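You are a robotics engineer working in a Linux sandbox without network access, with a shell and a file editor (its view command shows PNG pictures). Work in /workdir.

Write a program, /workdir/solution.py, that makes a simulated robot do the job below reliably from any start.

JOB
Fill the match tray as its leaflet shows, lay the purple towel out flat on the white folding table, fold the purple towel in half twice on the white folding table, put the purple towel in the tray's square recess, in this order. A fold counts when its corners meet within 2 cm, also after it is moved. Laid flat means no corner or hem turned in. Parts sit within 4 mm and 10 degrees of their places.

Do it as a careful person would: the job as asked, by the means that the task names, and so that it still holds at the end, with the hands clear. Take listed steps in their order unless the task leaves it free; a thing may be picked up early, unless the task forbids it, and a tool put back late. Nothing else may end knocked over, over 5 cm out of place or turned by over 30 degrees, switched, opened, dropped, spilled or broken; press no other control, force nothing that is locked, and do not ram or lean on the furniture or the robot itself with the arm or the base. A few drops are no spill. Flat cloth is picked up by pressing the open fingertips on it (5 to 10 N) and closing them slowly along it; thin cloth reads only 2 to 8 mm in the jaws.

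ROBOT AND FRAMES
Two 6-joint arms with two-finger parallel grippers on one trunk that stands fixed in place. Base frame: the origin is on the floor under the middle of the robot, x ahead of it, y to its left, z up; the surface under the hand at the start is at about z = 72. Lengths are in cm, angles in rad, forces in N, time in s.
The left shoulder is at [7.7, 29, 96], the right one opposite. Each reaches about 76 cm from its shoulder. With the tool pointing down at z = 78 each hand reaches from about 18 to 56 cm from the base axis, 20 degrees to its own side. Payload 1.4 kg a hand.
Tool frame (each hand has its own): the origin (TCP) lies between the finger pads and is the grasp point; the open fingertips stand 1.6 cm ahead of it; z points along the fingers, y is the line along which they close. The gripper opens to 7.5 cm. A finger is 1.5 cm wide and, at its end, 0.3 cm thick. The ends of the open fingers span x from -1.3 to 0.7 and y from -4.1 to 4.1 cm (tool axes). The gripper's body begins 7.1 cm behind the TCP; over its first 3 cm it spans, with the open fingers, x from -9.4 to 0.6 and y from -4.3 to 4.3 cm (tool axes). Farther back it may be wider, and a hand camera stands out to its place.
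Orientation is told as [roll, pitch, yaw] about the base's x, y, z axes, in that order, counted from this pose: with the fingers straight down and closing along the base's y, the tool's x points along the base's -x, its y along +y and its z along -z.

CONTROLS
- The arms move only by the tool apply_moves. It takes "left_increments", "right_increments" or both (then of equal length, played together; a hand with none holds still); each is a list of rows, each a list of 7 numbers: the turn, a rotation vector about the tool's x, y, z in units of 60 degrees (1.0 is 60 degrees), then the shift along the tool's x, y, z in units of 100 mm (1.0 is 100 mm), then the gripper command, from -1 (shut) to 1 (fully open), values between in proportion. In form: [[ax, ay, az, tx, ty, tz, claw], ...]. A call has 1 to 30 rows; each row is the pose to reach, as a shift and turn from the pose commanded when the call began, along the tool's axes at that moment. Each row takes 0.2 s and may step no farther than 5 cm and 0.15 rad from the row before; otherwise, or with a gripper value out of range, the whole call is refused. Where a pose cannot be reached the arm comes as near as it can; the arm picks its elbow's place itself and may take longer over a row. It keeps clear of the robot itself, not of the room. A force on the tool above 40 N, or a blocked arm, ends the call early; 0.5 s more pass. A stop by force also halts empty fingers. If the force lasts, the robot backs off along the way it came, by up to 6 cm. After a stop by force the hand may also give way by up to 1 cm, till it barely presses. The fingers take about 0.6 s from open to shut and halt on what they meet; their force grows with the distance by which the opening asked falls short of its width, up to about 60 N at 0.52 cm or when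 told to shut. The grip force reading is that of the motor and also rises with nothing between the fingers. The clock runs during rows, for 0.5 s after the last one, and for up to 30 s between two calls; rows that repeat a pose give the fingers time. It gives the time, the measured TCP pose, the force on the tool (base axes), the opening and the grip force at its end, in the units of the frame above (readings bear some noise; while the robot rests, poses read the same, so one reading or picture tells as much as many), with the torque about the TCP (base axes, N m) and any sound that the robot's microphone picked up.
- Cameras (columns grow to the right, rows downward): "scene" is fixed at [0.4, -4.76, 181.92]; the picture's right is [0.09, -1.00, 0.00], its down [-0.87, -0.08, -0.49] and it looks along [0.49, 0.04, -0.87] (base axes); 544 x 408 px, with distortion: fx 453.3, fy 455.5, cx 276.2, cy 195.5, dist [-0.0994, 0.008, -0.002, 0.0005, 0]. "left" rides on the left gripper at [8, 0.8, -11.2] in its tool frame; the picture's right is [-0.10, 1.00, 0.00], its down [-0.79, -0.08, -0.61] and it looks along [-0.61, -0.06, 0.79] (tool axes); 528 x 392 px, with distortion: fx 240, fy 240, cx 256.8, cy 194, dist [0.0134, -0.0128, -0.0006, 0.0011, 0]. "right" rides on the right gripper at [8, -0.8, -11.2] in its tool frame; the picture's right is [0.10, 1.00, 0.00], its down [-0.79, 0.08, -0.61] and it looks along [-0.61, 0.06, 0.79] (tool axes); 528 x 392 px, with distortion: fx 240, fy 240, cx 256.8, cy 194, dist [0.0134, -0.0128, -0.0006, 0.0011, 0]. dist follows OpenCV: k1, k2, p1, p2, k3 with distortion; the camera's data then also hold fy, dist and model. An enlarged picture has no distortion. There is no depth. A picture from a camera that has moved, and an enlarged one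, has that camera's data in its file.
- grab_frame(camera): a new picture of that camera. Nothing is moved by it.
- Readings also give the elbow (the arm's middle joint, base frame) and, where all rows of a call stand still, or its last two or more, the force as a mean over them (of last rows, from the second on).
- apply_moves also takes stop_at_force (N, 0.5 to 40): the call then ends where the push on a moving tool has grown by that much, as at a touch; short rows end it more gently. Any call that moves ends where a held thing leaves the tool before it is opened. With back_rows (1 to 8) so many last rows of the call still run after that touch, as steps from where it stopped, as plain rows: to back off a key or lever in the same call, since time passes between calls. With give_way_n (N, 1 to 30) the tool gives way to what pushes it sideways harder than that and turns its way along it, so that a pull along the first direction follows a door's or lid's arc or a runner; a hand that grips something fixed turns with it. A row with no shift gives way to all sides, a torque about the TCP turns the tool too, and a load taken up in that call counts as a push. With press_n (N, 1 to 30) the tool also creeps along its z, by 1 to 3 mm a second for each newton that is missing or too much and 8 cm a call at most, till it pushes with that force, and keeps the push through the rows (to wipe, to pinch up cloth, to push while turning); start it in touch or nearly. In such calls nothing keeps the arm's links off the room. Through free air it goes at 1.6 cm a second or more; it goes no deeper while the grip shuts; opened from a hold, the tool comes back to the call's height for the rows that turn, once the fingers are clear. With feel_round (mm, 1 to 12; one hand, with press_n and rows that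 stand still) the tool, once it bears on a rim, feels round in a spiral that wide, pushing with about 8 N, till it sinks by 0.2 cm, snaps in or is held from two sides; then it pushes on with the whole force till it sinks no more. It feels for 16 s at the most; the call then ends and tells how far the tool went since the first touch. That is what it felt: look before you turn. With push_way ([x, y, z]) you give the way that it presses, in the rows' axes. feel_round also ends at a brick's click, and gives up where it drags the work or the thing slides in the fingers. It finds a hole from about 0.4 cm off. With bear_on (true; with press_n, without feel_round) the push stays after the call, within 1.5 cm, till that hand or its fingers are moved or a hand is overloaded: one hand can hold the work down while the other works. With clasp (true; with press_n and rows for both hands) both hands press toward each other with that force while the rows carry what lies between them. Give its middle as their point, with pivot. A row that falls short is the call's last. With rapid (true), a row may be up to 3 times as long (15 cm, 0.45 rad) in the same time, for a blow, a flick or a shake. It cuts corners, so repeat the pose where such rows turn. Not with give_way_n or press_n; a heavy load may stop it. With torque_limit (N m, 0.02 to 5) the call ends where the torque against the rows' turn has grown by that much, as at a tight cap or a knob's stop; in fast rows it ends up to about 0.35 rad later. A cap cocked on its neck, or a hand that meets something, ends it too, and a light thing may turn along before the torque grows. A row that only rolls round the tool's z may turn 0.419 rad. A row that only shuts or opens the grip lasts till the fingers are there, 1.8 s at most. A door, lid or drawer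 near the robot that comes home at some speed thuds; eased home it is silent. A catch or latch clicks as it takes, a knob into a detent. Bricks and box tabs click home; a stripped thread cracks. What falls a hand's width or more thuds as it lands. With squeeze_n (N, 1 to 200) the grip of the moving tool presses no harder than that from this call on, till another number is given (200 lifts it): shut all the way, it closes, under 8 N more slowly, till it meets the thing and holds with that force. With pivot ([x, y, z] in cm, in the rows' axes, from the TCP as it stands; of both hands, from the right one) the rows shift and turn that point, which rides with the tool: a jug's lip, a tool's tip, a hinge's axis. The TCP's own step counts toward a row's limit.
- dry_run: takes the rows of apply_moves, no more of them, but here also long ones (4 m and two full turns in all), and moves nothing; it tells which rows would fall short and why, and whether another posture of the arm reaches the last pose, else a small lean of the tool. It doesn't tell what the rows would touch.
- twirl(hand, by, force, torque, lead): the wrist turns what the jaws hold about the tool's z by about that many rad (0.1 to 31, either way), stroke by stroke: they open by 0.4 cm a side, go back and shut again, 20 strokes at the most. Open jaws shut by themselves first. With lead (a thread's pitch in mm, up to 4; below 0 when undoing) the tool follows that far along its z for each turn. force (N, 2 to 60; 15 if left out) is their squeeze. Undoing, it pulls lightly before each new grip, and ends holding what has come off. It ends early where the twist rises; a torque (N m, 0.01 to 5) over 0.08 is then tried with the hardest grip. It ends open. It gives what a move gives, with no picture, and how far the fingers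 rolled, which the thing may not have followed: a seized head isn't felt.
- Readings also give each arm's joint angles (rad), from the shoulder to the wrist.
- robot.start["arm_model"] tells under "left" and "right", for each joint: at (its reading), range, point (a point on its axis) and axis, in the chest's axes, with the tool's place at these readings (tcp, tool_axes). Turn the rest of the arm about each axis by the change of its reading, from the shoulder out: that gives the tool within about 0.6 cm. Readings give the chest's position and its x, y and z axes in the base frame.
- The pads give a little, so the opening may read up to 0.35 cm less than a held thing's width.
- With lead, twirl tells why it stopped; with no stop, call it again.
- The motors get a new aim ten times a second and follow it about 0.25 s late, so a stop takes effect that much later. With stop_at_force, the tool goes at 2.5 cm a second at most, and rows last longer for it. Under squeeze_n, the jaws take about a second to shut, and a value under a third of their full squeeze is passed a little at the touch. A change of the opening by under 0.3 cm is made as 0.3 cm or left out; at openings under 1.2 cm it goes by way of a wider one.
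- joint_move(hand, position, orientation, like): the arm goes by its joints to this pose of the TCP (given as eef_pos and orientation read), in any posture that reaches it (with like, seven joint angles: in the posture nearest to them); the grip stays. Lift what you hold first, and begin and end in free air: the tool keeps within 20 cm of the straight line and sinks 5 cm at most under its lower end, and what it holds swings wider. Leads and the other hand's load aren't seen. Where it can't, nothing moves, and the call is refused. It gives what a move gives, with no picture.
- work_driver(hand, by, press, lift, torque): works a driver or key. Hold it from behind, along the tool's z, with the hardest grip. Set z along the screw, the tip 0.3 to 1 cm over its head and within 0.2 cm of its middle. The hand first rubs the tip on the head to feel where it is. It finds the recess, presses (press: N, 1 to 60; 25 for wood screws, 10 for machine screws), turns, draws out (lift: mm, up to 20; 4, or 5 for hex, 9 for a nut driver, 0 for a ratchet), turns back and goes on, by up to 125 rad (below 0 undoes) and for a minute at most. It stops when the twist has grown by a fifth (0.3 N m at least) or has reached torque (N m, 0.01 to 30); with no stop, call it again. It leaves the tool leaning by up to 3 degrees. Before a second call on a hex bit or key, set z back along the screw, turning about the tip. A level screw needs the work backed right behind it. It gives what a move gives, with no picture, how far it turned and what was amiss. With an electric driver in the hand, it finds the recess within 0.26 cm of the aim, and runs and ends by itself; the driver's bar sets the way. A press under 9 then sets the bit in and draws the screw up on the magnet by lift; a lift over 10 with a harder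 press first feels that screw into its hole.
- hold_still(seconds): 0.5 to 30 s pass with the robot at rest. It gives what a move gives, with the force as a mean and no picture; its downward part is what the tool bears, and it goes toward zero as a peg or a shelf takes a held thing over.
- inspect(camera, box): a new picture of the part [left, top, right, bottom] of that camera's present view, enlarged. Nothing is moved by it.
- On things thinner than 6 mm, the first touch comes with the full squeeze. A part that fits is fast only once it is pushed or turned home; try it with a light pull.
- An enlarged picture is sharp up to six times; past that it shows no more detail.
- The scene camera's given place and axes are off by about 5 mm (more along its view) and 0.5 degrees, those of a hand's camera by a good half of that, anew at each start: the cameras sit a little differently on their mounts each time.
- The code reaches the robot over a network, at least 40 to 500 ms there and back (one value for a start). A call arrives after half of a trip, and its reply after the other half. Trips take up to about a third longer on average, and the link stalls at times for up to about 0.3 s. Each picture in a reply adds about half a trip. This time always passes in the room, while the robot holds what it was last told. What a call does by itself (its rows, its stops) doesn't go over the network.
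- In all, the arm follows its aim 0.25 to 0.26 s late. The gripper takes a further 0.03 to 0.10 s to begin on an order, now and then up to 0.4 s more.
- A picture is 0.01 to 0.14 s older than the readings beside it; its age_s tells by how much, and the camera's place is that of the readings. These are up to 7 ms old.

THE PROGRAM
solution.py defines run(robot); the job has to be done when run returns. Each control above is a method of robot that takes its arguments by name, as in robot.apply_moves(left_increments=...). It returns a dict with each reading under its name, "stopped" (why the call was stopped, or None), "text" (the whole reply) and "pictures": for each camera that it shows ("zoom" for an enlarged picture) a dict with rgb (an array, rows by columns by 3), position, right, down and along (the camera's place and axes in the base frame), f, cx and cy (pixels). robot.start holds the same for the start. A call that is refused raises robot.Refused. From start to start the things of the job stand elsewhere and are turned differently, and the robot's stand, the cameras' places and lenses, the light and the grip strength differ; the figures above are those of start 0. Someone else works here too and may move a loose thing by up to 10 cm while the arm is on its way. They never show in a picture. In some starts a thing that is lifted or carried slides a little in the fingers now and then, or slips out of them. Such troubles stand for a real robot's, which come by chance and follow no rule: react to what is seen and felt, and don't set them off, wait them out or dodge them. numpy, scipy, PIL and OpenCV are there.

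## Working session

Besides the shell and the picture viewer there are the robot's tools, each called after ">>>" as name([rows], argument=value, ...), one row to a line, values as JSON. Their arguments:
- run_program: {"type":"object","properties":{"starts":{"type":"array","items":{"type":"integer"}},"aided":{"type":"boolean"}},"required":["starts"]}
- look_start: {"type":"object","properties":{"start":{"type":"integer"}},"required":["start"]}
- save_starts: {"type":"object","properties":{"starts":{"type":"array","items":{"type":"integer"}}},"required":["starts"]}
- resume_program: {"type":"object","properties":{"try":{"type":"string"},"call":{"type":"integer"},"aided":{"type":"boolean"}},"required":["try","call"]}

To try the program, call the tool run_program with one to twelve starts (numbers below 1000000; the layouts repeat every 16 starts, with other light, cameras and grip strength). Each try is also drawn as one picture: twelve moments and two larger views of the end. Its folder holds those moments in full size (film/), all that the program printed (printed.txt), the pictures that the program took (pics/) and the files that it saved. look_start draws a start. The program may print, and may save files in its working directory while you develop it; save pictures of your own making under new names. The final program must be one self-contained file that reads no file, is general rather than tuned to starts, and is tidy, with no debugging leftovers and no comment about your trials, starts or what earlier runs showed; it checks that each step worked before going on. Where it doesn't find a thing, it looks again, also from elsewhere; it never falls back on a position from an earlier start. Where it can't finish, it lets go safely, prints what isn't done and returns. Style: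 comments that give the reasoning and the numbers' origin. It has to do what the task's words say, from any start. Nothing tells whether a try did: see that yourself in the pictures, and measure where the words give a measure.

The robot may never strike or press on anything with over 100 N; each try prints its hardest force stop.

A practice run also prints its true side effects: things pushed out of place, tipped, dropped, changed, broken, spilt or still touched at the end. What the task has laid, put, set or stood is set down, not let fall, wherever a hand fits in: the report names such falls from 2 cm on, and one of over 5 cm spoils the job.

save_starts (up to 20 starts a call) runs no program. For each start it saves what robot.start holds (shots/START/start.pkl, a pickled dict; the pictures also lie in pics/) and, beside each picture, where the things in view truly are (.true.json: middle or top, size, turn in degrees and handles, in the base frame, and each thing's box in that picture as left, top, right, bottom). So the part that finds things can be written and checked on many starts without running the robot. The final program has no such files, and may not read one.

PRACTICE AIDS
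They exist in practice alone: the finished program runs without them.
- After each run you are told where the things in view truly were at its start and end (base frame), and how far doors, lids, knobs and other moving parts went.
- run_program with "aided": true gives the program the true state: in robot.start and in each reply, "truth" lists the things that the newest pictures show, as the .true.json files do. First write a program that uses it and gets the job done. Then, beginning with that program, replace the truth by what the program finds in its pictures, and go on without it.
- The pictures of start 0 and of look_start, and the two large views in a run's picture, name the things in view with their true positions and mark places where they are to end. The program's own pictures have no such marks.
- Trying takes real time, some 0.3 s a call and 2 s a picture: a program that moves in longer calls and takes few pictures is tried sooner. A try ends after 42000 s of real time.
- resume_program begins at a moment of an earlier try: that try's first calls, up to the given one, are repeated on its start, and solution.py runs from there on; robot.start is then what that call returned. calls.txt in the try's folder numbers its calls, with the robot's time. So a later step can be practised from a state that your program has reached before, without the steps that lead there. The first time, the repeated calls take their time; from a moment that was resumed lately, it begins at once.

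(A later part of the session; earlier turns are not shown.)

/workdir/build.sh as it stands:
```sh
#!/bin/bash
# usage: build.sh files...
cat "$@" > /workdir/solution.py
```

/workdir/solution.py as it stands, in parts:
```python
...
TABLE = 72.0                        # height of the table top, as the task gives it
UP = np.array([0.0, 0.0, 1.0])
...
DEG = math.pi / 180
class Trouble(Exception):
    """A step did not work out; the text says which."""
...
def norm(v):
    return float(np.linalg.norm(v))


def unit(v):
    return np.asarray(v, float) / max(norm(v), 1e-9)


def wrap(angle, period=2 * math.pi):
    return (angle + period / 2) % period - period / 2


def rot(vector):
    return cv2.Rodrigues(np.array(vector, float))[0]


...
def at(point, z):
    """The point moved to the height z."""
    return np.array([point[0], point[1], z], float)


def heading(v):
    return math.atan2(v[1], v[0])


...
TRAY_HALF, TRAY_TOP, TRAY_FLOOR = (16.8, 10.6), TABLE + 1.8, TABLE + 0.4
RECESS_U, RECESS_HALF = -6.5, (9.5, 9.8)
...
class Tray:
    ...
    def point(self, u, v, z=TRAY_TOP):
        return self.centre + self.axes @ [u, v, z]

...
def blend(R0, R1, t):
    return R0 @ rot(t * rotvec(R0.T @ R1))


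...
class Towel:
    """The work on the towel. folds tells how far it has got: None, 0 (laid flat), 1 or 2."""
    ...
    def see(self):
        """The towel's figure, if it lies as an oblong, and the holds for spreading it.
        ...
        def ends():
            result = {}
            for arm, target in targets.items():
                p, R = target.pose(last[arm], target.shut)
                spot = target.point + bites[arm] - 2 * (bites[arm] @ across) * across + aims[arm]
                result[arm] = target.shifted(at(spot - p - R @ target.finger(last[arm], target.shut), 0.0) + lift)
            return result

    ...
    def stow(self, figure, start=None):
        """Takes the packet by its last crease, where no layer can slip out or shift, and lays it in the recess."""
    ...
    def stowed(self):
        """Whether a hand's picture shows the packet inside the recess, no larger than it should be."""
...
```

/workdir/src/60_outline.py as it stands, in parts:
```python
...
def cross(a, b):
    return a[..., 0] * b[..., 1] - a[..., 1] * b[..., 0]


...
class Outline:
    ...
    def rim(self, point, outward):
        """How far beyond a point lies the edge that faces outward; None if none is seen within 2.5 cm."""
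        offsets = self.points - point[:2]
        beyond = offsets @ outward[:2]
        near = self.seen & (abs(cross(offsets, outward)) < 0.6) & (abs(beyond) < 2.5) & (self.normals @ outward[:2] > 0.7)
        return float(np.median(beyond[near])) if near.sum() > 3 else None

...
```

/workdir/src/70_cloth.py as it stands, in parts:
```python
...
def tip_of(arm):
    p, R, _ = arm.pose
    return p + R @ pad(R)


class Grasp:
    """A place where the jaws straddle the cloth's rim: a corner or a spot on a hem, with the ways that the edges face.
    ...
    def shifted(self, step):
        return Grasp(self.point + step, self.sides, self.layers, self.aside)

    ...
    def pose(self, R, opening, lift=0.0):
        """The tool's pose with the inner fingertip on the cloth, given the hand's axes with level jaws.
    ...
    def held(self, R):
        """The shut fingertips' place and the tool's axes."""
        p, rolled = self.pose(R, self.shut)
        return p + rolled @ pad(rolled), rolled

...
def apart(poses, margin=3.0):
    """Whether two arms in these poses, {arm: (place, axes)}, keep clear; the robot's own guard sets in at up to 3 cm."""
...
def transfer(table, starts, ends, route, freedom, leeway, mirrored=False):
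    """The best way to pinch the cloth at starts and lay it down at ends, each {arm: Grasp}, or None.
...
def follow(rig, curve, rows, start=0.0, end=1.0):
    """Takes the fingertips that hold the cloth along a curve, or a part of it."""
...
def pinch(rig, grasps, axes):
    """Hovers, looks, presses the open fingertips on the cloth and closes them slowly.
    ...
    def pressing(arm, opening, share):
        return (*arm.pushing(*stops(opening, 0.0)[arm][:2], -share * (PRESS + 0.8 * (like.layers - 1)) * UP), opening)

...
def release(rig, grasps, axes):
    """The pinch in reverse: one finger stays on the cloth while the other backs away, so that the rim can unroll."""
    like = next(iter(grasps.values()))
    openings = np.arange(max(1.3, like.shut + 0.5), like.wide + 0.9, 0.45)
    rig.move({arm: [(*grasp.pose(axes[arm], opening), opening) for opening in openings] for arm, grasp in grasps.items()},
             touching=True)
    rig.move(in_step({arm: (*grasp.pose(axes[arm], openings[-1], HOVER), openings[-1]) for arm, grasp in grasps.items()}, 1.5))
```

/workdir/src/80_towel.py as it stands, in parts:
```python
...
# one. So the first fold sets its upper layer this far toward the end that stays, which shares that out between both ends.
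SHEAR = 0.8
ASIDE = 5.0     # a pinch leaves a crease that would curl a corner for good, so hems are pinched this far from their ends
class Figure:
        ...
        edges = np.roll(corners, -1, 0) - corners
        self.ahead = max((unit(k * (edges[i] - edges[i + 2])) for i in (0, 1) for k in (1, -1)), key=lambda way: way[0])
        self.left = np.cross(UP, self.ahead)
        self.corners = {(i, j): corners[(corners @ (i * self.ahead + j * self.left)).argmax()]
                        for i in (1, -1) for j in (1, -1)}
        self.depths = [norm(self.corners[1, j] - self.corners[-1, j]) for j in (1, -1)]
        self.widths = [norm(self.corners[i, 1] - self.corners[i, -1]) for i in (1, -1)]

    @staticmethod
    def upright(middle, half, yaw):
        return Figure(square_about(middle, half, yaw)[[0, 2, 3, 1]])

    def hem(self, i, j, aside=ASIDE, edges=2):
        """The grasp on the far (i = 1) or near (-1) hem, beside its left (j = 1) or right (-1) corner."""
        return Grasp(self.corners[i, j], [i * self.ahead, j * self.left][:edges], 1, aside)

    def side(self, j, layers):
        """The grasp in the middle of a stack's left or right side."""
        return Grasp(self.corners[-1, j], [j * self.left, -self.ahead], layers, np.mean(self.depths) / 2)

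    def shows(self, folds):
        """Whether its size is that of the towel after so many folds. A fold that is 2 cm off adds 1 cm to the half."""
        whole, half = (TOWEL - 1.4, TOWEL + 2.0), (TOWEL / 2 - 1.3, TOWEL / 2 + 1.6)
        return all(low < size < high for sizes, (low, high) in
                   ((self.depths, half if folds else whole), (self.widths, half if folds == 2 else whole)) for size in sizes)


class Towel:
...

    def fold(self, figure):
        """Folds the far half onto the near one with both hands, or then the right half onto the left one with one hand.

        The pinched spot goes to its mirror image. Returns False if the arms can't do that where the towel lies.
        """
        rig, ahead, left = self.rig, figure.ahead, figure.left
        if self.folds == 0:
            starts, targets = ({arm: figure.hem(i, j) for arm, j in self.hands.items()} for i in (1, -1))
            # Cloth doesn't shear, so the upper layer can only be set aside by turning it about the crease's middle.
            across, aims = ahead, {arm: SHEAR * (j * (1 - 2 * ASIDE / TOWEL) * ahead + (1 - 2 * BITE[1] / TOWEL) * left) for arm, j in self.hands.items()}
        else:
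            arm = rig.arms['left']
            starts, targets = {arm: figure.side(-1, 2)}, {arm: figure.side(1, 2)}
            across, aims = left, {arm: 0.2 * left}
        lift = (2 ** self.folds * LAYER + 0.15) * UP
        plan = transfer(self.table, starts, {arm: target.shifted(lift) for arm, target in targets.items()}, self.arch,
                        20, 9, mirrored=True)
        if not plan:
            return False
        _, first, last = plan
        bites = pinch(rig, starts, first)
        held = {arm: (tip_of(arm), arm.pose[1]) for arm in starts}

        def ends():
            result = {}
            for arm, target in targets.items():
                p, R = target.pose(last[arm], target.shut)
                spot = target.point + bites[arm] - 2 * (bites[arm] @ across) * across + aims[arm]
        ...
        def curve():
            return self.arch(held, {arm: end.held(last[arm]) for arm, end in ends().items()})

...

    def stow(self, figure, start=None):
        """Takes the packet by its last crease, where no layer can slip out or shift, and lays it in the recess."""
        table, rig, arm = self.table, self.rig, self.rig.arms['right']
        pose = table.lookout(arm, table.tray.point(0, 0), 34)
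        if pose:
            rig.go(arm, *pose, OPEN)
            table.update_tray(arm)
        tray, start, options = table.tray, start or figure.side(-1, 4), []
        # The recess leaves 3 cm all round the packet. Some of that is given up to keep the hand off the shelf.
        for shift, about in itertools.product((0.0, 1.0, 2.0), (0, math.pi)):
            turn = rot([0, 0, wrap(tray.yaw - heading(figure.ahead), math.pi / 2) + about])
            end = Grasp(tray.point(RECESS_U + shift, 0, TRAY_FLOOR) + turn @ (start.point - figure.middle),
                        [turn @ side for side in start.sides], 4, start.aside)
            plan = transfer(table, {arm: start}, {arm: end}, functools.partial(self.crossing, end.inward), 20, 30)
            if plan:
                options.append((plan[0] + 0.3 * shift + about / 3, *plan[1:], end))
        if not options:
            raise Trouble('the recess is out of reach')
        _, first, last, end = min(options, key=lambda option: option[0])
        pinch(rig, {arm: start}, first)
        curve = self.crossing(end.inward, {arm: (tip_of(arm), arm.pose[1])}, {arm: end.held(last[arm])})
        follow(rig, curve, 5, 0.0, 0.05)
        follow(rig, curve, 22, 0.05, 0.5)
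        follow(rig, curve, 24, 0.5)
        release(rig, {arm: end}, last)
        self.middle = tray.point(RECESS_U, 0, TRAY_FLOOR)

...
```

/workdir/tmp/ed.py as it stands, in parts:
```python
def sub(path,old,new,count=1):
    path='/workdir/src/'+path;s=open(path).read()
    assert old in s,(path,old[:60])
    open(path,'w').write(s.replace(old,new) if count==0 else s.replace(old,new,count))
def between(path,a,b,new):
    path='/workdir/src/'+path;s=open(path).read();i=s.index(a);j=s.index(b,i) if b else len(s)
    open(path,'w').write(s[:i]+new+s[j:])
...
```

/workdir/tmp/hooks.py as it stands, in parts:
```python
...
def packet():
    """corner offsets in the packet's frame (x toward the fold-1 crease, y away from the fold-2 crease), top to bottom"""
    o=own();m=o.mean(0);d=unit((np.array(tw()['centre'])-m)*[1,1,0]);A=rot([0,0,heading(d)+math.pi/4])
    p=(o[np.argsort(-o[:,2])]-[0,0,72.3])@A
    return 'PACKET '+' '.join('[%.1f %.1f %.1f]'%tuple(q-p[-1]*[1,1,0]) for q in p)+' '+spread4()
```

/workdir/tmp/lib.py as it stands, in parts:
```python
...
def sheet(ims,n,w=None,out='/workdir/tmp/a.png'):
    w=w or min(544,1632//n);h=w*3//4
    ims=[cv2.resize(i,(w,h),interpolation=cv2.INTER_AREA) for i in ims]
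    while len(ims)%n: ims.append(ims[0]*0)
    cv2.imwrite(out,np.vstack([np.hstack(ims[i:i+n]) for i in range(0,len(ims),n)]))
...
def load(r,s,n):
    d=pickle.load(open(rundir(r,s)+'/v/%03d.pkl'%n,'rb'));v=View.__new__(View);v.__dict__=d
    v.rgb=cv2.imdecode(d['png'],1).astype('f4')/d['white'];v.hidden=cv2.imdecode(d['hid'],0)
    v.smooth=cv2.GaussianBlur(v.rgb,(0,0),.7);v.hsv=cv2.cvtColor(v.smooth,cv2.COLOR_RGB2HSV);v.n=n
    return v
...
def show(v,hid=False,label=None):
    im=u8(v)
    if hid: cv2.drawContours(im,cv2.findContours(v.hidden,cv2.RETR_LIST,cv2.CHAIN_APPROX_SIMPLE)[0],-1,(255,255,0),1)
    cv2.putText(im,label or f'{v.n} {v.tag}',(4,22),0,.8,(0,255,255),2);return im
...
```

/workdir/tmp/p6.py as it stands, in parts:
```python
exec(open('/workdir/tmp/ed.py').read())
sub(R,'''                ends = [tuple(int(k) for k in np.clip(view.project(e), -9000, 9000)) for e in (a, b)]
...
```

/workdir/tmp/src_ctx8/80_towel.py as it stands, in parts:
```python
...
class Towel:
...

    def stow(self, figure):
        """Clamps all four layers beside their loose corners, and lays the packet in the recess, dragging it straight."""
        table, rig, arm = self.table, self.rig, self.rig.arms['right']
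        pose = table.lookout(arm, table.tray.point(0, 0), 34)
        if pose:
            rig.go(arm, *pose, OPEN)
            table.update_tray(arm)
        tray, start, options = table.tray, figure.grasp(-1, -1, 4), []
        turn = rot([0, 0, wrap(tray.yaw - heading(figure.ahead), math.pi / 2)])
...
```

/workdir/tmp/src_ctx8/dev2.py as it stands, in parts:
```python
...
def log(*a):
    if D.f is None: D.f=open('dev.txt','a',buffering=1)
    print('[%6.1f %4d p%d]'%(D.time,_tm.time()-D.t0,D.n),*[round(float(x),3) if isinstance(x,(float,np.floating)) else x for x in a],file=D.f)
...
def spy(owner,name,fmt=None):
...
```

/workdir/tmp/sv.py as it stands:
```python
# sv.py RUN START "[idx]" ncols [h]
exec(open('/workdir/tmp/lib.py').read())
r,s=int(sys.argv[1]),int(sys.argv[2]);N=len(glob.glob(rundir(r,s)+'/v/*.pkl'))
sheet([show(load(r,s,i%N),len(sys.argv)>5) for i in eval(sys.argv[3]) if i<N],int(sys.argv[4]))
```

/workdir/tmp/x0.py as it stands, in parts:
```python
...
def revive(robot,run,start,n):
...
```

View /workdir/tmp/a.png

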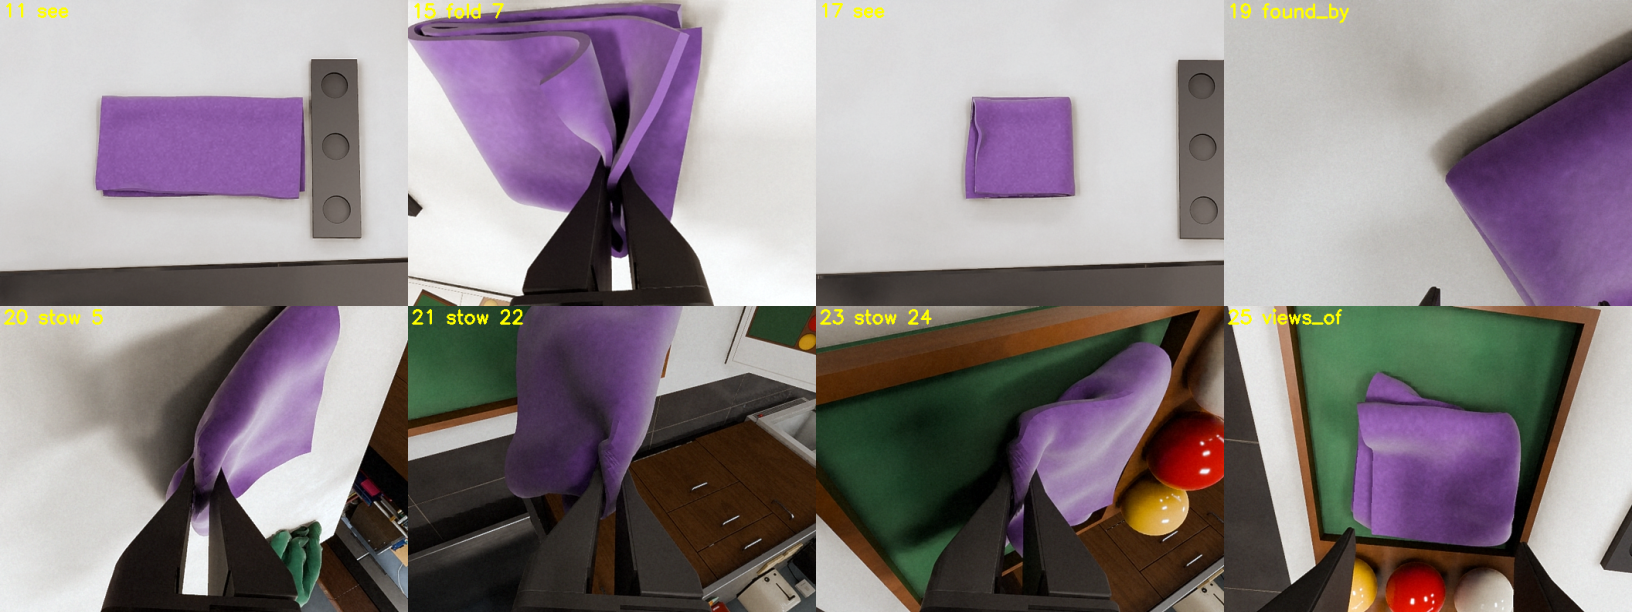

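```bash
cd /workdir && sed -n '310,316p' runs/018_start10/calls.txt; cat > tmp/x3.py <<'EOF'

RUN=int(_os.getcwd().rsplit('/',1)[-1][:3])
def dragging(inward,starts,ends):
    (arm,(origin,R0)),(goal,R1)=*starts.items(),*ends.values()
    def curve(t):
        s=np.interp(t,(0,.05,.97,1),(0,.03,1,1))
        return {arm:(at(origin+s*(goal-origin),np.interp(t,(0,.08,.8,.96,1),(origin[2],TABLE+4.5,TABLE+4.5,goal[2]+.8,goal[2]))),blend(R0,R1,s))}
    return curve
def experiment(robot):
    w=revive(robot,18,10,16);w.folds=2
    fig,_=w.see();log(packet())
    if RUN==19: w.stow(fig)
    if RUN==20:
        Towel.crossing=staticmethod(dragging);w.stow(fig)
    w.stowed();log(packet())
    print(packet())
EOF
./build.sh src/[1-9]0_*.py src/dev2.py tmp/hooks.py tmp/x0.py tmp/x3.py; python3 -c "import ast;ast.parse(open('solution.py').read())"
```

```text
310 578.4 s apply_moves
311 581.0 s apply_moves
312 582.5 s apply_moves
313 586.6 s apply_moves
314 586.9 s grab_frame
315 587.4 s inspect
316 591.5 s apply_moves
```

>>> resume_program(try="018_start10", call=313, aided=true)

```text
start 10: the program ran to its end; ended at 633 s after 27 calls; force stops 0; side effects: none; picture: runs/019_start10/film.png
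truly, at the start (base frame, cm): red match ball middle [24.1, -6.3, 75.8], turned -92.0 degrees; yellow match ball middle [41.2, 13.2, 75.1], turned -19.0 degrees; white match ball middle [37.2, 3.1, 75.1], turned -73.0 degrees; blue match chalk middle [23.8, -16.4, 73.3], turned -79.0 degrees; green match chalk middle [33.2, -16.3, 73.3], turned -79.0 degrees; sand shot timer middle [49.9, -14.5, 74.5], turned -73.0 degrees; capped tip pick middle [28.6, -14.6, 74.1], turned 87.0 degrees; round tip shaper middle [48.2, -7.0, 73.5], turned -84.0 degrees; purple towel middle [58.7, 3.3, 73.8], its own corners [[52.2, 2.7, 72.4], [57.7, -4.5, 72.4], [62.7, -4.2, 72.3], [64.5, 16.2, 72.7]], 39% lying open; white folding table top [54.0, 30.0, 72.0], turned -90.0 degrees; tray's square recess top [33.0, -29.9, 72.4], turned -90.0 degrees; black ball rest middle [32.1, -6.6, 72.6], turned -92.0 degrees; wooden match tray middle [39.5, -29.9, 72.9], turned -90.0 degrees; match tray leaflet middle [77.7, -20.5, 85.3], turned -89.0 degrees
truly, at the end (base frame, cm): red match ball middle [46.3, -29.9, 75.9], turned 131.0 degrees; yellow match ball middle [46.3, -36.9, 75.9], turned -125.0 degrees; white match ball middle [46.3, -22.9, 75.9], turned -103.0 degrees; blue match chalk middle [53.2, -21.3, 73.7], turned -180.0 degrees; green match chalk middle [53.2, -25.9, 73.7], turned 90.0 degrees; sand shot timer middle [53.4, -30.1, 74.9], turned -133.0 degrees; capped tip pick middle [53.3, -34.1, 74.5], turned 134.0 degrees; round tip shaper middle [53.4, -38.3, 73.9], turned -28.0 degrees; purple towel middle [32.6, -30.0, 73.7], its own corners [[26.1, -25.4, 75.0], [26.4, -23.7, 73.2], [27.4, -23.4, 72.9], [27.0, -24.0, 72.7]], 26% lying open; white folding table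 top [54.0, 30.0, 72.0], turned -90.0 degrees; tray's square recess top [33.0, -29.9, 72.4], turned -90.0 degrees; wooden match tray middle [39.5, -29.9, 72.9], turned -90.0 degrees; black ball rest middle [32.1, -6.6, 72.6], turned -92.0 degrees; green t-shirt middle [36.9, 62.0, 75.5], its own corners (two of the hem, then the upper outer ends) [[28.8, 62.5, 72.2], [36.4, 64.3, 72.1], [38.5, 52.2, 72.1], [30.8, 69.3, 72.3]], the middle of its top edge [46.1, 56.7, 72.2], 17% lying open
PACKET [-0.9 -1.4 2.7] [-0.6 0.3 0.9] [0.4 0.6 0.6] [0.0 0.0 0.4] maxH 2.39 max3 3.18
```

>>> resume_program(try="018_start10", call=313, aided=true)

```text
start 10: the program ran to its end; ended at 633 s after 27 calls; force stops 0; side effects: none; picture: runs/020_start10/film.png
truly, at the start (base frame, cm): red match ball middle [24.1, -6.3, 75.8], turned -92.0 degrees; yellow match ball middle [41.2, 13.2, 75.1], turned -19.0 degrees; white match ball middle [37.2, 3.1, 75.1], turned -73.0 degrees; blue match chalk middle [23.8, -16.4, 73.3], turned -79.0 degrees; green match chalk middle [33.2, -16.3, 73.3], turned -79.0 degrees; sand shot timer middle [49.9, -14.5, 74.5], turned -73.0 degrees; capped tip pick middle [28.6, -14.6, 74.1], turned 87.0 degrees; round tip shaper middle [48.2, -7.0, 73.5], turned -84.0 degrees; purple towel middle [58.7, 3.3, 73.8], its own corners [[52.2, 2.7, 72.4], [57.7, -4.5, 72.4], [62.7, -4.2, 72.3], [64.5, 16.2, 72.7]], 39% lying open; white folding table top [54.0, 30.0, 72.0], turned -90.0 degrees; tray's square recess top [33.0, -29.9, 72.4], turned -90.0 degrees; black ball rest middle [32.1, -6.6, 72.6], turned -92.0 degrees; wooden match tray middle [39.5, -29.9, 72.9], turned -90.0 degrees; match tray leaflet middle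 [77.7, -20.5, 85.3], turned -89.0 degrees
truly, at the end (base frame, cm): red match ball middle [46.3, -29.9, 75.9], turned 131.0 degrees; yellow match ball middle [46.3, -36.9, 75.9], turned -125.0 degrees; white match ball middle [46.3, -22.9, 75.9], turned -103.0 degrees; blue match chalk middle [53.2, -21.3, 73.7], turned -180.0 degrees; green match chalk middle [53.2, -25.9, 73.7], turned 90.0 degrees; sand shot timer middle [53.4, -30.1, 74.9], turned -133.0 degrees; capped tip pick middle [53.3, -34.1, 74.5], turned 134.0 degrees; round tip shaper middle [53.4, -38.3, 73.9], turned -28.0 degrees; purple towel middle [32.1, -30.1, 73.6], its own corners [[26.1, -25.0, 75.1], [25.8, -23.5, 73.5], [26.7, -23.4, 73.1], [26.0, -24.1, 73.1]], 26% lying open; white folding table top [54.0, 30.0, 72.0], turned -90.0 degrees; tray's square recess top [33.0, -29.9, 72.4], turned -90.0 degrees; wooden match tray middle [39.5, -29.9, 72.9], turned -90.0 degrees; black ball rest middle [32.1, -6.6, 72.6], turned -92.0 degrees; green t-shirt middle [36.9, 62.0, 75.5], its own corners (two of the hem, then the upper outer ends) [[28.8, 62.5, 72.2], [36.4, 64.3, 72.1], [38.5, 52.2, 72.1], [30.8, 69.3, 72.3]], the middle of its top edge [46.1, 56.7, 72.2], 17% lying open
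PACKET [0.1 -0.9 2.8] [-0.2 0.6 1.2] [0.7 0.7 0.8] [0.0 0.0 0.8] maxH 1.71 max3 2.63
```

```bash
cd /workdir; for r in 019 020; do grep -E "PACKET|pinch|own|found_by|Error" runs/${r}_start10/dev.txt | cut -c1-200; done; python3 - <<'EOF'
exec(open('/workdir/tmp/lib.py').read())
sheet([show(load(r,10,i)) for r in(19,20) for i in(4,5,7,9)],4)
EOF
```

```text
[ 590.0  523 p2] PACKET [0.3 -0.5 2.4] [-0.2 0.8 0.9] [0.7 0.8 0.4] [0.0 0.0 0.4] maxH 1.39 max3 2.42
[ 600.2  543 p4] found_by right [26.71  9.89 72.  ] [-0.51  0.69  0.  ] to true [ 0.9  11.51  2.7 ]
[ 602.2  547 p4]        pinch r inner 4.32 z 3.09 outer -0.41 z 1.79 gap 4.91 F [-1.2  0.   0.9]
[ 606.1  560 p4]        pinch r inner 4.36 z 2.07 outer -0.37 z 0.75 gap 4.91 F [-0.4  0.3  0.3]
[ 607.7  574 p4]        pinch r inner 4.02 z 1.12 outer -0.70 z -0.11 gap 4.88 F [ 0.9  0.7 12.5]
[ 611.0  612 p4]        pinch r inner 3.36 z 0.73 outer 2.33 z 0.16 gap 1.17 F [-0.12 -4.19 11.67]
[ 611.0  612 p4] pinch [('right', (-3, 10), 'gap', 1.17, 'tip', array([32.37, 13.15, 72.46]), 'bite', array([6.14, 3.76, 0.  ]))]
[ 613.0  653 p5]    own [[26.4, 19.8, 74.7], [25.9, 21.1, 73.1], [27.0, 21.1, 72.7], [26.3, 20.3, 72.6]] maxH 1.43 max3 2.46
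[ 618.6  757 p7]    own [[26.7, -18.5, 84.4], [27.4, -19.8, 81.7], [28.6, -21.9, 80.9], [27.7, -22.2, 80.8]] maxH 3.89 max3 5.26
[ 625.1  863 p9]    own [[26.1, -25.4, 75.0], [26.4, -23.7, 73.2], [27.4, -23.4, 72.9], [27.0, -24.0, 72.7]] maxH 2.39 max3 3.18
[ 632.6  920 p10] PACKET [-0.9 -1.4 2.7] [-0.6 0.3 0.9] [0.4 0.6 0.6] [0.0 0.0 0.4] maxH 2.39 max3 3.18
[ 590.0   16 p2] PACKET [0.3 -0.5 2.4] [-0.2 0.8 0.9] [0.7 0.8 0.4] [0.0 0.0 0.4] maxH 1.39 max3 2.42
[ 600.0   35 p4] found_by right [26.71  9.89 72.  ] [0.03 0.67 0.  ] to true [ 0.36 11.54  2.7 ]
[ 602.0   38 p4]        pinch r inner 4.27 z 3.08 outer -0.47 z 1.77 gap 4.91 F [-0.8 -2.7  0.1]
[ 605.9   48 p4]        pinch r inner 4.46 z 2.16 outer -0.27 z 0.83 gap 4.91 F [0.2 0.2 1.3]
[ 607.5   60 p4]        pinch r inner 4.04 z 1.13 outer -0.68 z -0.10 gap 4.88 F [ 1.2 -0.6 14.4]
[ 610.7   92 p4]        pinch r inner 3.09 z 0.72 outer 2.09 z 0.18 gap 1.14 F [-0.63 -4.52 13.21]
[ 610.7   92 p4] pinch [('right', (-3, 10), 'gap', 1.14, 'tip', array([32.94, 12.87, 72.46]), 'bite', array([6.17, 3.78, 0.  ]))]
[ 612.7  114 p5]    own [[26.7, 19.2, 74.8], [26.2, 20.5, 73.2], [27.2, 20.6, 72.7], [26.4, 19.8, 72.7]] maxH 1.49 max3 2.57
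[ 618.4  174 p7]    own [[26.6, -3.1, 75.9], [26.2, -1.8, 74.1], [27.2, -1.7, 73.5], [26.5, -2.3, 73.6]] maxH 1.52 max3 2.84
[ 624.9  262 p9]    own [[26.2, -25.1, 75.1], [25.8, -23.6, 73.5], [26.7, -23.4, 73.1], [26.0, -24.1, 73.1]] maxH 1.77 max3 2.67
[ 632.5  303 p10] PACKET [0.1 -0.9 2.8] [-0.2 0.6 1.2] [0.7 0.7 0.8] [0.0 0.0 0.8] maxH 1.71 max3 2.63
```

View /workdir/tmp/a.png

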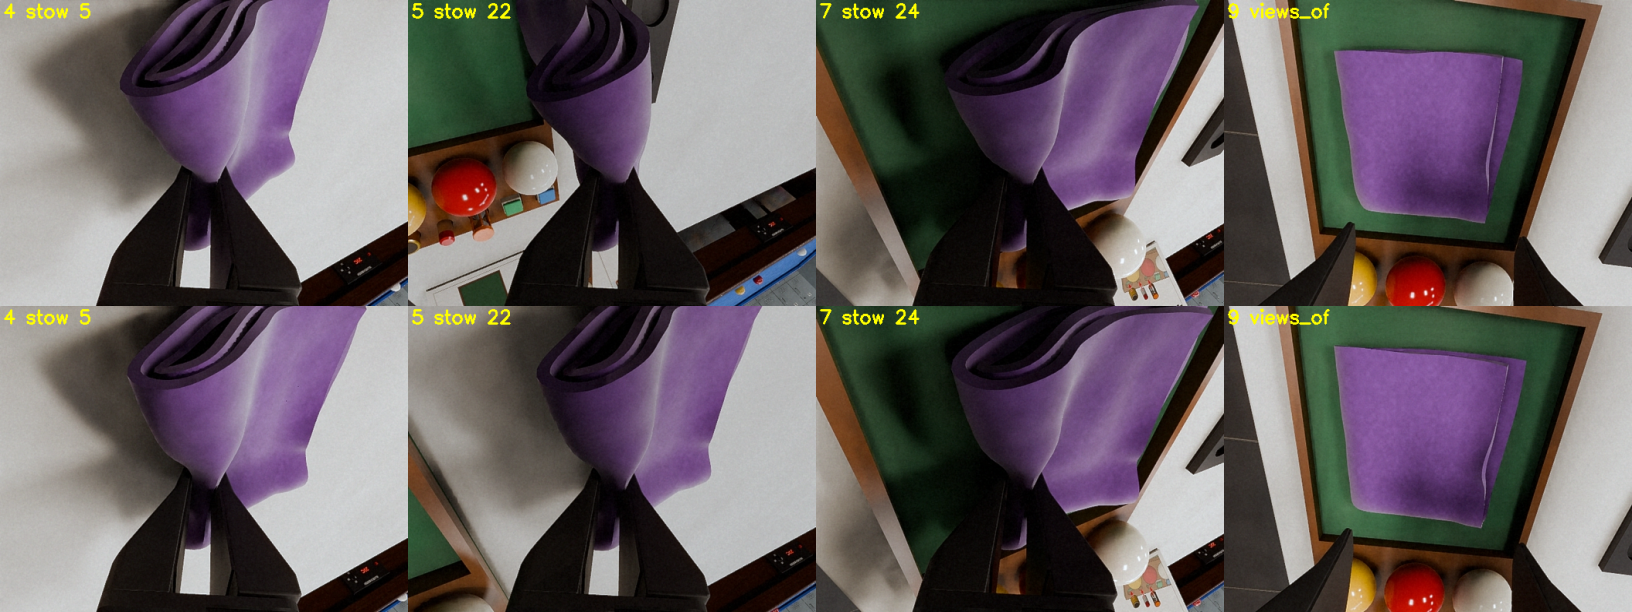

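```bash
cd /workdir
cat > /tmp/e.py <<'EOF'
exec(open('/workdir/tmp/ed.py').read())
W='80_towel.py'; C='70_cloth.py'; O='60_outline.py'
between(W,'''    @staticmethod
    def arch(''','''    def fold(''','''    @staticmethod
    def arch(lean, starts, ends):
        """The curve of a fold. It rises at 55 degrees: any steeper, it would pull the half that stays after it.

        The hands lean ahead on the way, so that the free corners beside them flop over too and aren't bent back.
        """
        def stop(t, start, R, end, last):
            leaning = rot(np.interp(t, (0.05, 0.45, 0.85, 1), (0, lean, lean, 0)) * np.cross(UP, unit(end - start)))
            return start + t * (end - start) + 0.45 * norm(end - start) * math.sin(math.pi * t) * UP, leaning @ blend(R, last, t)

        return lambda t: {arm: stop(t, *starts[arm], *ends[arm]) for arm in starts}

''')
sub(W,'''        plan = transfer(self.table, starts, {arm: target.shifted(lift) for arm, target in targets.items()}, self.arch,
                        20, 9, mirrored=True)
        if not plan:
            return False
''','''        for lean in 35, 20, 0:
            arch = functools.partial(self.arch, lean * DEG)
            plan = transfer(self.table, starts, {arm: target.shifted(lift) for arm, target in targets.items()}, arch,
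                            20, 9, mirrored=True)
            if plan:
                break
        else:
            return False
''')
sub(W,"return self.arch(held,","return arch(held,")
sub(W,"SHEAR = 0.8","SHEAR = 0.95")
sub(W,"{arm: 0.2 * left}","{arm: 0.4 * left}")
between(W,'''    @staticmethod
    def crossing(''','''    def stow(''','''    @staticmethod
    def sledging(first, last, starts, ends):
        """The curve that draws the packet along behind its raised edge, setting out along first and arriving along last.

        Hanging free, its layers would swing apart. 4.5 cm up, the leading edge clears the ball rest and the tray's rim.
        """
        (arm, (origin, R0)), (goal, R1) = *starts.items(), *ends.values()
        length = norm(goal - origin)
        knots = np.array([origin, origin + length / 4 * first, goal - length / 2 * last, goal])

        def curve(t):
            place = np.array([(1 - t) ** 3, 3 * t * (1 - t) ** 2, 3 * t * t * (1 - t), t ** 3]) @ knots
            rise = min(1.0, norm((place - origin)[:2]) / 3, norm((place - goal)[:2]) / 7)
            return {arm: (at(place, place[2] + rise * (TABLE + 4.5 - place[2])), blend(R0, R1, min(1.0, t / 0.75)))}

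        return curve

''')
sub(W,'''    def stow(self, figure, start=None):''','''    def stow(self, figure):''')
between(W,'''        tray, start, options = table.tray''','''        self.middle = tray.point(RECESS_U, 0, TRAY_FLOOR)''','''        tray, start = table.tray, figure.side(-1, 4)
        turn = rot([0, 0, wrap(tray.yaw - heading(figure.ahead))])
        end = Grasp(tray.point(RECESS_U, 0, TRAY_FLOOR) + turn @ (start.point - figure.middle),
                    [turn @ side for side in start.sides], 4, start.aside)
        route = functools.partial(self.sledging, -start.inward, -end.inward)
        plan = transfer(table, {arm: start}, {arm: end}, route, 20, 30)
        if not plan:
            raise Trouble('the recess is out of reach')
        _, first, last = plan
        pinch(rig, {arm: start}, first)
        curve = route({arm: (tip_of(arm), arm.pose[1])}, {arm: end.held(last[arm])})
        follow(rig, curve, 6, 0.0, 0.1)
        follow(rig, curve, 30, 0.1)
        release(rig, {arm: end}, last)
''')
EOF
python3 /tmp/e.py
cat > tmp/x2.py <<'EOF'

def experiment(robot):
    w=revive(robot,15,10,67)
    for k in 0,1:
        fig,_=w.see();w.folds=k;w.fold(fig)
    fig,_=w.see();log(packet())
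    w.stow(fig);w.stowed();log(packet())
    print(packet())
EOF
cat >> tmp/hooks.py <<'EOF'
spy(G,'transfer',lambda r,t,s,e,route,*a,**k:[bool(r),getattr(route,'args',[''])[0]] if _sys._getframe(2).f_code.co_name!='plan_spread' else [][0])
EOF
sed -i 's/except Exception as e: log(name,.fmt error.,repr(e))/except IndexError: pass\n        except Exception as e: log(name,"fmt error",repr(e))/' src/dev2.py
./build.sh src/[1-9]0_*.py src/dev2.py tmp/hooks.py tmp/x0.py tmp/x2.py; python3 -c "import ast;ast.parse(open('solution.py').read())"
```

```text
(no output)
```

>>> resume_program(try="015_start10", call=264, aided=true)

```text
start 10: the program ran to its end; ended at 626 s after 70 calls; force stops 0; side effects: none; picture: runs/021_start10/film.png
truly, at the start (base frame, cm): red match ball middle [24.1, -6.3, 75.8], turned -92.0 degrees; yellow match ball middle [41.2, 13.2, 75.1], turned -19.0 degrees; white match ball middle [37.2, 3.1, 75.1], turned -73.0 degrees; blue match chalk middle [23.8, -16.4, 73.3], turned -79.0 degrees; green match chalk middle [33.2, -16.3, 73.3], turned -79.0 degrees; sand shot timer middle [49.9, -14.5, 74.5], turned -73.0 degrees; capped tip pick middle [28.6, -14.6, 74.1], turned 87.0 degrees; round tip shaper middle [48.2, -7.0, 73.5], turned -84.0 degrees; purple towel middle [58.7, 3.3, 73.8], its own corners [[52.2, 2.7, 72.4], [57.7, -4.5, 72.4], [62.7, -4.2, 72.3], [64.5, 16.2, 72.7]], 39% lying open; white folding table top [54.0, 30.0, 72.0], turned -90.0 degrees; tray's square recess top [33.0, -29.9, 72.4], turned -90.0 degrees; black ball rest middle [32.1, -6.6, 72.6], turned -92.0 degrees; wooden match tray middle [39.5, -29.9, 72.9], turned -90.0 degrees; match tray leaflet middle [77.7, -20.5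, 85.3], turned -89.0 degrees
truly, at the end (base frame, cm): red match ball middle [46.3, -29.9, 75.9], turned 131.0 degrees; yellow match ball middle [46.3, -36.9, 75.9], turned -125.0 degrees; white match ball middle [46.3, -22.9, 75.9], turned -103.0 degrees; blue match chalk middle [53.2, -21.3, 73.7], turned -180.0 degrees; green match chalk middle [53.2, -25.9, 73.7], turned 90.0 degrees; sand shot timer middle [53.4, -30.1, 74.9], turned -133.0 degrees; capped tip pick middle [53.3, -34.1, 74.5], turned 134.0 degrees; round tip shaper middle [53.4, -38.3, 73.9], turned -28.0 degrees; purple towel middle [32.7, -29.0, 73.7], its own corners [[26.6, -25.3, 74.9], [25.7, -24.5, 73.5], [27.0, -22.6, 73.3], [26.4, -21.7, 73.1]], 28% lying open; white folding table top [54.0, 30.0, 72.0], turned -90.0 degrees; tray's square recess top [33.0, -29.9, 72.4], turned -90.0 degrees; wooden match tray middle [39.5, -29.9, 72.9], turned -90.0 degrees; black ball rest middle [32.1, -6.6, 72.6], turned -92.0 degrees; green t-shirt middle [36.9, 62.0, 75.5], its own corners (two of the hem, then the upper outer ends) [[28.8, 62.5, 72.2], [36.4, 64.3, 72.1], [38.5, 52.2, 72.1], [30.8, 69.3, 72.3]], the middle of its top edge [46.1, 56.7, 72.2], 17% lying open
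PACKET [-0.0 -3.6 2.6] [-0.9 -2.7 1.2] [0.5 -0.9 1.0] [0.0 0.0 0.8] maxH 3.61 max3 4.03
```

```bash
cd /workdir; grep -E "PACKET|TRUE|transfer|own|found_by|Error|STOP" runs/021_start10/dev.txt | cut -c1-220; python3 tmp/fo.py 021 10;  python3 tmp/sv.py 021 10 "[6,7,8,9,11,13,14,15,17,20,21,-1]" 4
```

```text
      TRUE open 1.0 top 73.2 [[26.2, -2.2, 72.3], [51.7, -2.8, 72.3], [52.0, 22.1, 73.2], [26.7, 23.2, 72.8]] maxH 36.07 max3 36.07
[ 506.8   23 p2] transfer True 0.611
[ 516.9   42 p3] found_by left [52.16 22.41 72.  ] [-0.14 -0.06  0.  ] to true [-0.02 -0.25  1.2 ]
[ 516.9   44 p4] found_by right [51.89 -2.89 72.  ] [-0.6   0.55  0.  ] to true [ 0.41 -0.45  0.3 ]
[ 529.8  114 p6]    own [[27.0, -2.3, 72.3], [50.7, -0.4, 74.6], [50.4, 20.9, 76.1], [27.2, 22.9, 72.8]] maxH 33.09 max3 33.17
[ 534.7  147 p7] found_by left [26.48 23.45 72.  ] [ 0.56 -0.35  0.  ] to true [ 0.16 -0.2   0.8 ]
[ 534.7  150 p8] found_by right [26.12 -2.33 72.  ] [0.44 0.16 0.  ] to true [ 0.44 -0.13  0.3 ]
[ 538.0  178 p10]    own [[27.0, -2.3, 72.3], [32.3, -0.4, 74.2], [32.7, 22.2, 75.7], [27.2, 22.9, 72.8]] maxH 25.20 max3 25.38
      TRUE open 0.53 top 74.0 [[27.1, -2.5, 72.3], [26.2, -1.5, 73.7], [28.2, 23.5, 72.7], [27.1, 23.0, 72.8]] maxH 26.02 max3 26.03
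[ 554.8  275 p12] transfer True 0.611
[ 561.8  297 p13] found_by left [26.82 -2.59 72.  ] [0.   0.06 0.  ] to true [0.28 0.02 0.3 ]
[ 571.5  384 p14]    own [[29.1, -1.0, 75.4], [26.8, 0.1, 76.6], [28.2, 23.5, 72.7], [27.1, 22.9, 72.8]] maxH 24.52 max3 24.66
[ 575.9  443 p15] found_by left [27.24 23.73 72.  ] [-0.11 -0.31  0.  ] to true [-0.03 -0.52  0.8 ]
[ 578.7  484 p16]    own [[29.8, 19.3, 77.2], [27.5, 22.3, 74.8], [28.2, 23.6, 72.7], [27.1, 22.9, 72.8]] maxH 4.59 max3 6.43
      TRUE open 0.27 top 76.1 [[28.9, 21.8, 74.9], [27.0, 22.6, 73.4], [28.2, 23.6, 72.7], [27.1, 23.0, 72.7]] maxH 2.16 max3 3.09
[ 590.2  583 p18] PACKET [1.9 -1.1 2.6] [-0.1 -0.4 1.1] [1.1 0.7 0.4] [0.0 0.0 0.4] maxH 2.16 max3 3.09
[ 594.9  592 p19] transfer True [-0.04 -1.    0.  ]
[ 599.6  602 p20] found_by right [26.91 10.42 72.  ] [-0.57  0.55  0.  ] to true [ 2.56 10.83  2.9 ]
[ 610.9  700 p21]    own [[27.3, 16.9, 74.5], [25.7, 17.1, 73.4], [26.9, 18.4, 72.7], [25.9, 17.5, 72.7]] maxH 1.77 max3 2.38
[ 618.3  829 p23]    own [[26.8, -25.1, 75.0], [25.7, -24.3, 73.5], [27.0, -22.6, 73.3], [26.4, -21.7, 73.1]] maxH 3.42 max3 3.92
[ 625.6  896 p24] PACKET [-0.0 -3.6 2.6] [-0.9 -2.7 1.2] [0.5 -0.9 1.0] [0.0 0.0 0.8] maxH 3.61 max3 4.03
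10 fold1 R [-0.9  1.0  1.4] L [ 1.1  0.5 -0.1] moved [ 0.9 -0.3  0.4 -0.2]
10   fold2 [ 0.0  0.0  2.6] [-1.9  0.8  1.1] [-0.7  1.8  0.4] [-1.8  1.2  0.4] max 2.16
10   later [ 0.0  0.0  2.6] [-0.9  0.8  1.2] [ 0.3  2.7  1.0] [-0.3  3.6  0.8] max 3.61
```

View /workdir/tmp/a.png

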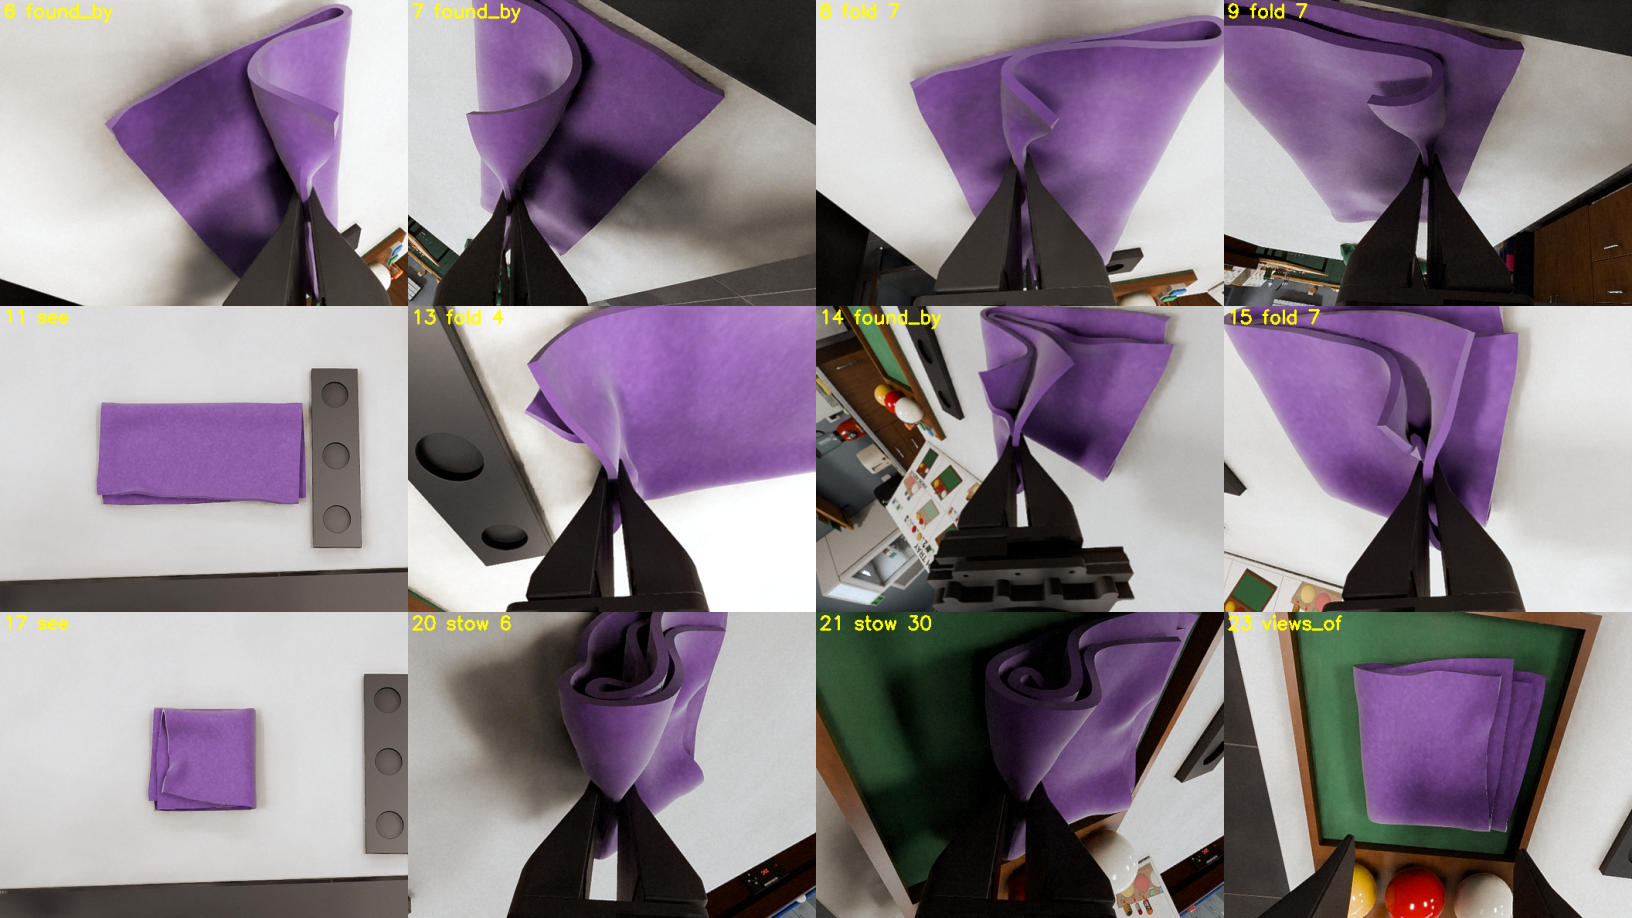

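```bash
cd /workdir && grep -E "pinch|follow|release|outline" runs/021_start10/dev.txt | tail -26 | cut -c1-200; grep -E "follow" runs/020_start10/dev.txt | cut -c1-200;  python3 - <<'EOF'
exec(open('/workdir/tmp/lib.py').read())
sheet([show(load(r,10,i)) for r,i in((21,19),(21,20),(20,3),(20,4))],2)
EOF
```

```text
[ 538.0  170 p8] follow 7 [('l', array([31.17, 18.62, 73.52]), 'off', array([ 0.42, -0.17, -0.02]), 0.35), ('r', array([29.57,  3.65, 73.82]), 'off', array([0.35, 0.15, 0.25]), 0.35)]
[ 543.9  228 p10]        release l inner 2.77 z 0.31 outer -1.28 z 0.32 gap 4.05 F [ 1.4  0.1 -1.2]
[ 543.9  228 p10]        release r inner 2.89 z 0.41 outer -1.16 z 0.38 gap 4.05 F [ 1.5  1.1 -1. ]
[ 545.5  241 p10]        release l inner 2.73 z 6.35 outer -1.32 z 6.33 gap 4.05 F [ 0.4  1.  -1.3]
[ 545.5  241 p10]        release r inner 2.85 z 6.36 outer -1.18 z 6.37 gap 4.03 F [-0.8 -0.5 -1.1]
[ 554.8  275 p12]    outline area 328 seen 1.00 miss 0.88 wavy 0.12 (array([12.81, 12.45]), array([25.86, 26.32])) err [12.16 11.85  0.74  0.3 ]
[ 563.8  303 p13]        pinch l inner 3.40 z 2.12 outer -0.63 z 1.70 gap 4.05 F [-0.4 -0.8  0.4]
[ 565.2  308 p13]        pinch l inner 3.43 z 1.58 outer -0.57 z 1.15 gap 4.03 F [-1.2  1.3  3.4]
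[ 566.8  315 p13]        pinch l inner 3.49 z 1.42 outer -0.52 z 0.99 gap 4.03 F [ 0.1  1.1 13.2]
[ 569.9  356 p13]        pinch l inner 3.18 z 0.52 outer 2.76 z 0.41 gap 0.44 F [ 0.58 -2.75  8.22]
[ 569.9  356 p13] pinch [('left', (-2, 10), 'gap', 0.44, 'tip', array([33.01,  0.27, 72.46]), 'bite', array([6.32, 3.34, 0.  ]))]
[ 571.5  380 p13] follow 4 [('l', array([32.86,  2.4 , 75.4 ]), 'off', array([-0.18,  0.09, -0.06]), 0.4)]
[ 575.9  438 p14] follow 16 [('l', array([33.25, 16.8 , 78.83]), 'off', array([-0.06,  0.17, -0.23]), 0.4)]
[ 578.7  479 p15] follow 7 [('l', array([33.37, 19.82, 74.69]), 'off', array([ 0.1 , -0.19,  0.23]), 0.4)]
[ 584.5  558 p16]        release l inner 3.56 z 0.87 outer -1.28 z 0.40 gap 4.86 F [ 0.4 -0.9 -0.5]
[ 586.2  570 p16]        release l inner 3.60 z 6.74 outer -1.23 z 6.27 gap 4.86 F [ 0.  -0.4 -0.3]
[ 590.2  583 p18]    outline area 162 seen 1.00 miss 0.94 wavy 0.06 (array([12.61, 12.44]), array([12.69, 13.28])) err [15.62 10.99  0.71 11.56]
[ 601.8  608 p20]        pinch r inner 4.35 z 3.06 outer -0.39 z 1.75 gap 4.91 F [-0.6 -1.8  0.6]
[ 603.2  615 p20]        pinch r inner 4.33 z 2.08 outer -0.41 z 0.78 gap 4.91 F [0.4 1.  1.3]
[ 604.9  627 p20]        pinch r inner 4.05 z 1.13 outer -0.70 z -0.11 gap 4.91 F [ 0.3 -0.7 13.6]
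[ 608.6  666 p20]        pinch r inner 3.43 z 0.84 outer 2.53 z 0.34 gap 1.03 F [-0.91 -4.7  13.14]
[ 608.6  666 p20] pinch [('right', (-2, 10), 'gap', 1.03, 'tip', array([32.66, 13.68, 72.6 ]), 'bite', array([6.1, 3.8, 0. ]))]
[ 610.9  694 p20] follow 6 [('r', array([32.48, 10.14, 76.3 ]), 'off', array([-0.06, -0.05, -0.2 ]), 0.99)]
[ 618.3  815 p21] follow 30 [('r', array([ 32.46, -32.26,  73.83]), 'off', array([-0.39,  0.43,  0.13]), 0.99)]
[ 622.0  875 p23]        release r inner 4.59 z 1.75 outer -1.03 z 0.37 gap 5.79 F [ 0.  -0.1  0. ]
[ 623.6  889 p23]        release r inner 4.37 z 7.57 outer -1.27 z 6.26 gap 5.79 F [-0.2 -0.4 -0.3]
[ 612.7  111 p4] follow 5 [('r', array([32.8 , 11.42, 74.86]), 'off', array([-0.14, -0.07, -0.12]), 1.12)]
[ 618.4  162 p5] follow 22 [('r', array([ 33.03, -10.48,  76.36]), 'off', array([ 0.12, -0.23, -0.14]), 1.12)]
[ 624.9  247 p7] follow 24 [('r', array([ 32.72, -33.11,  73.68]), 'off', array([-0.15, -0.16, -0.02]), 1.12)]
```

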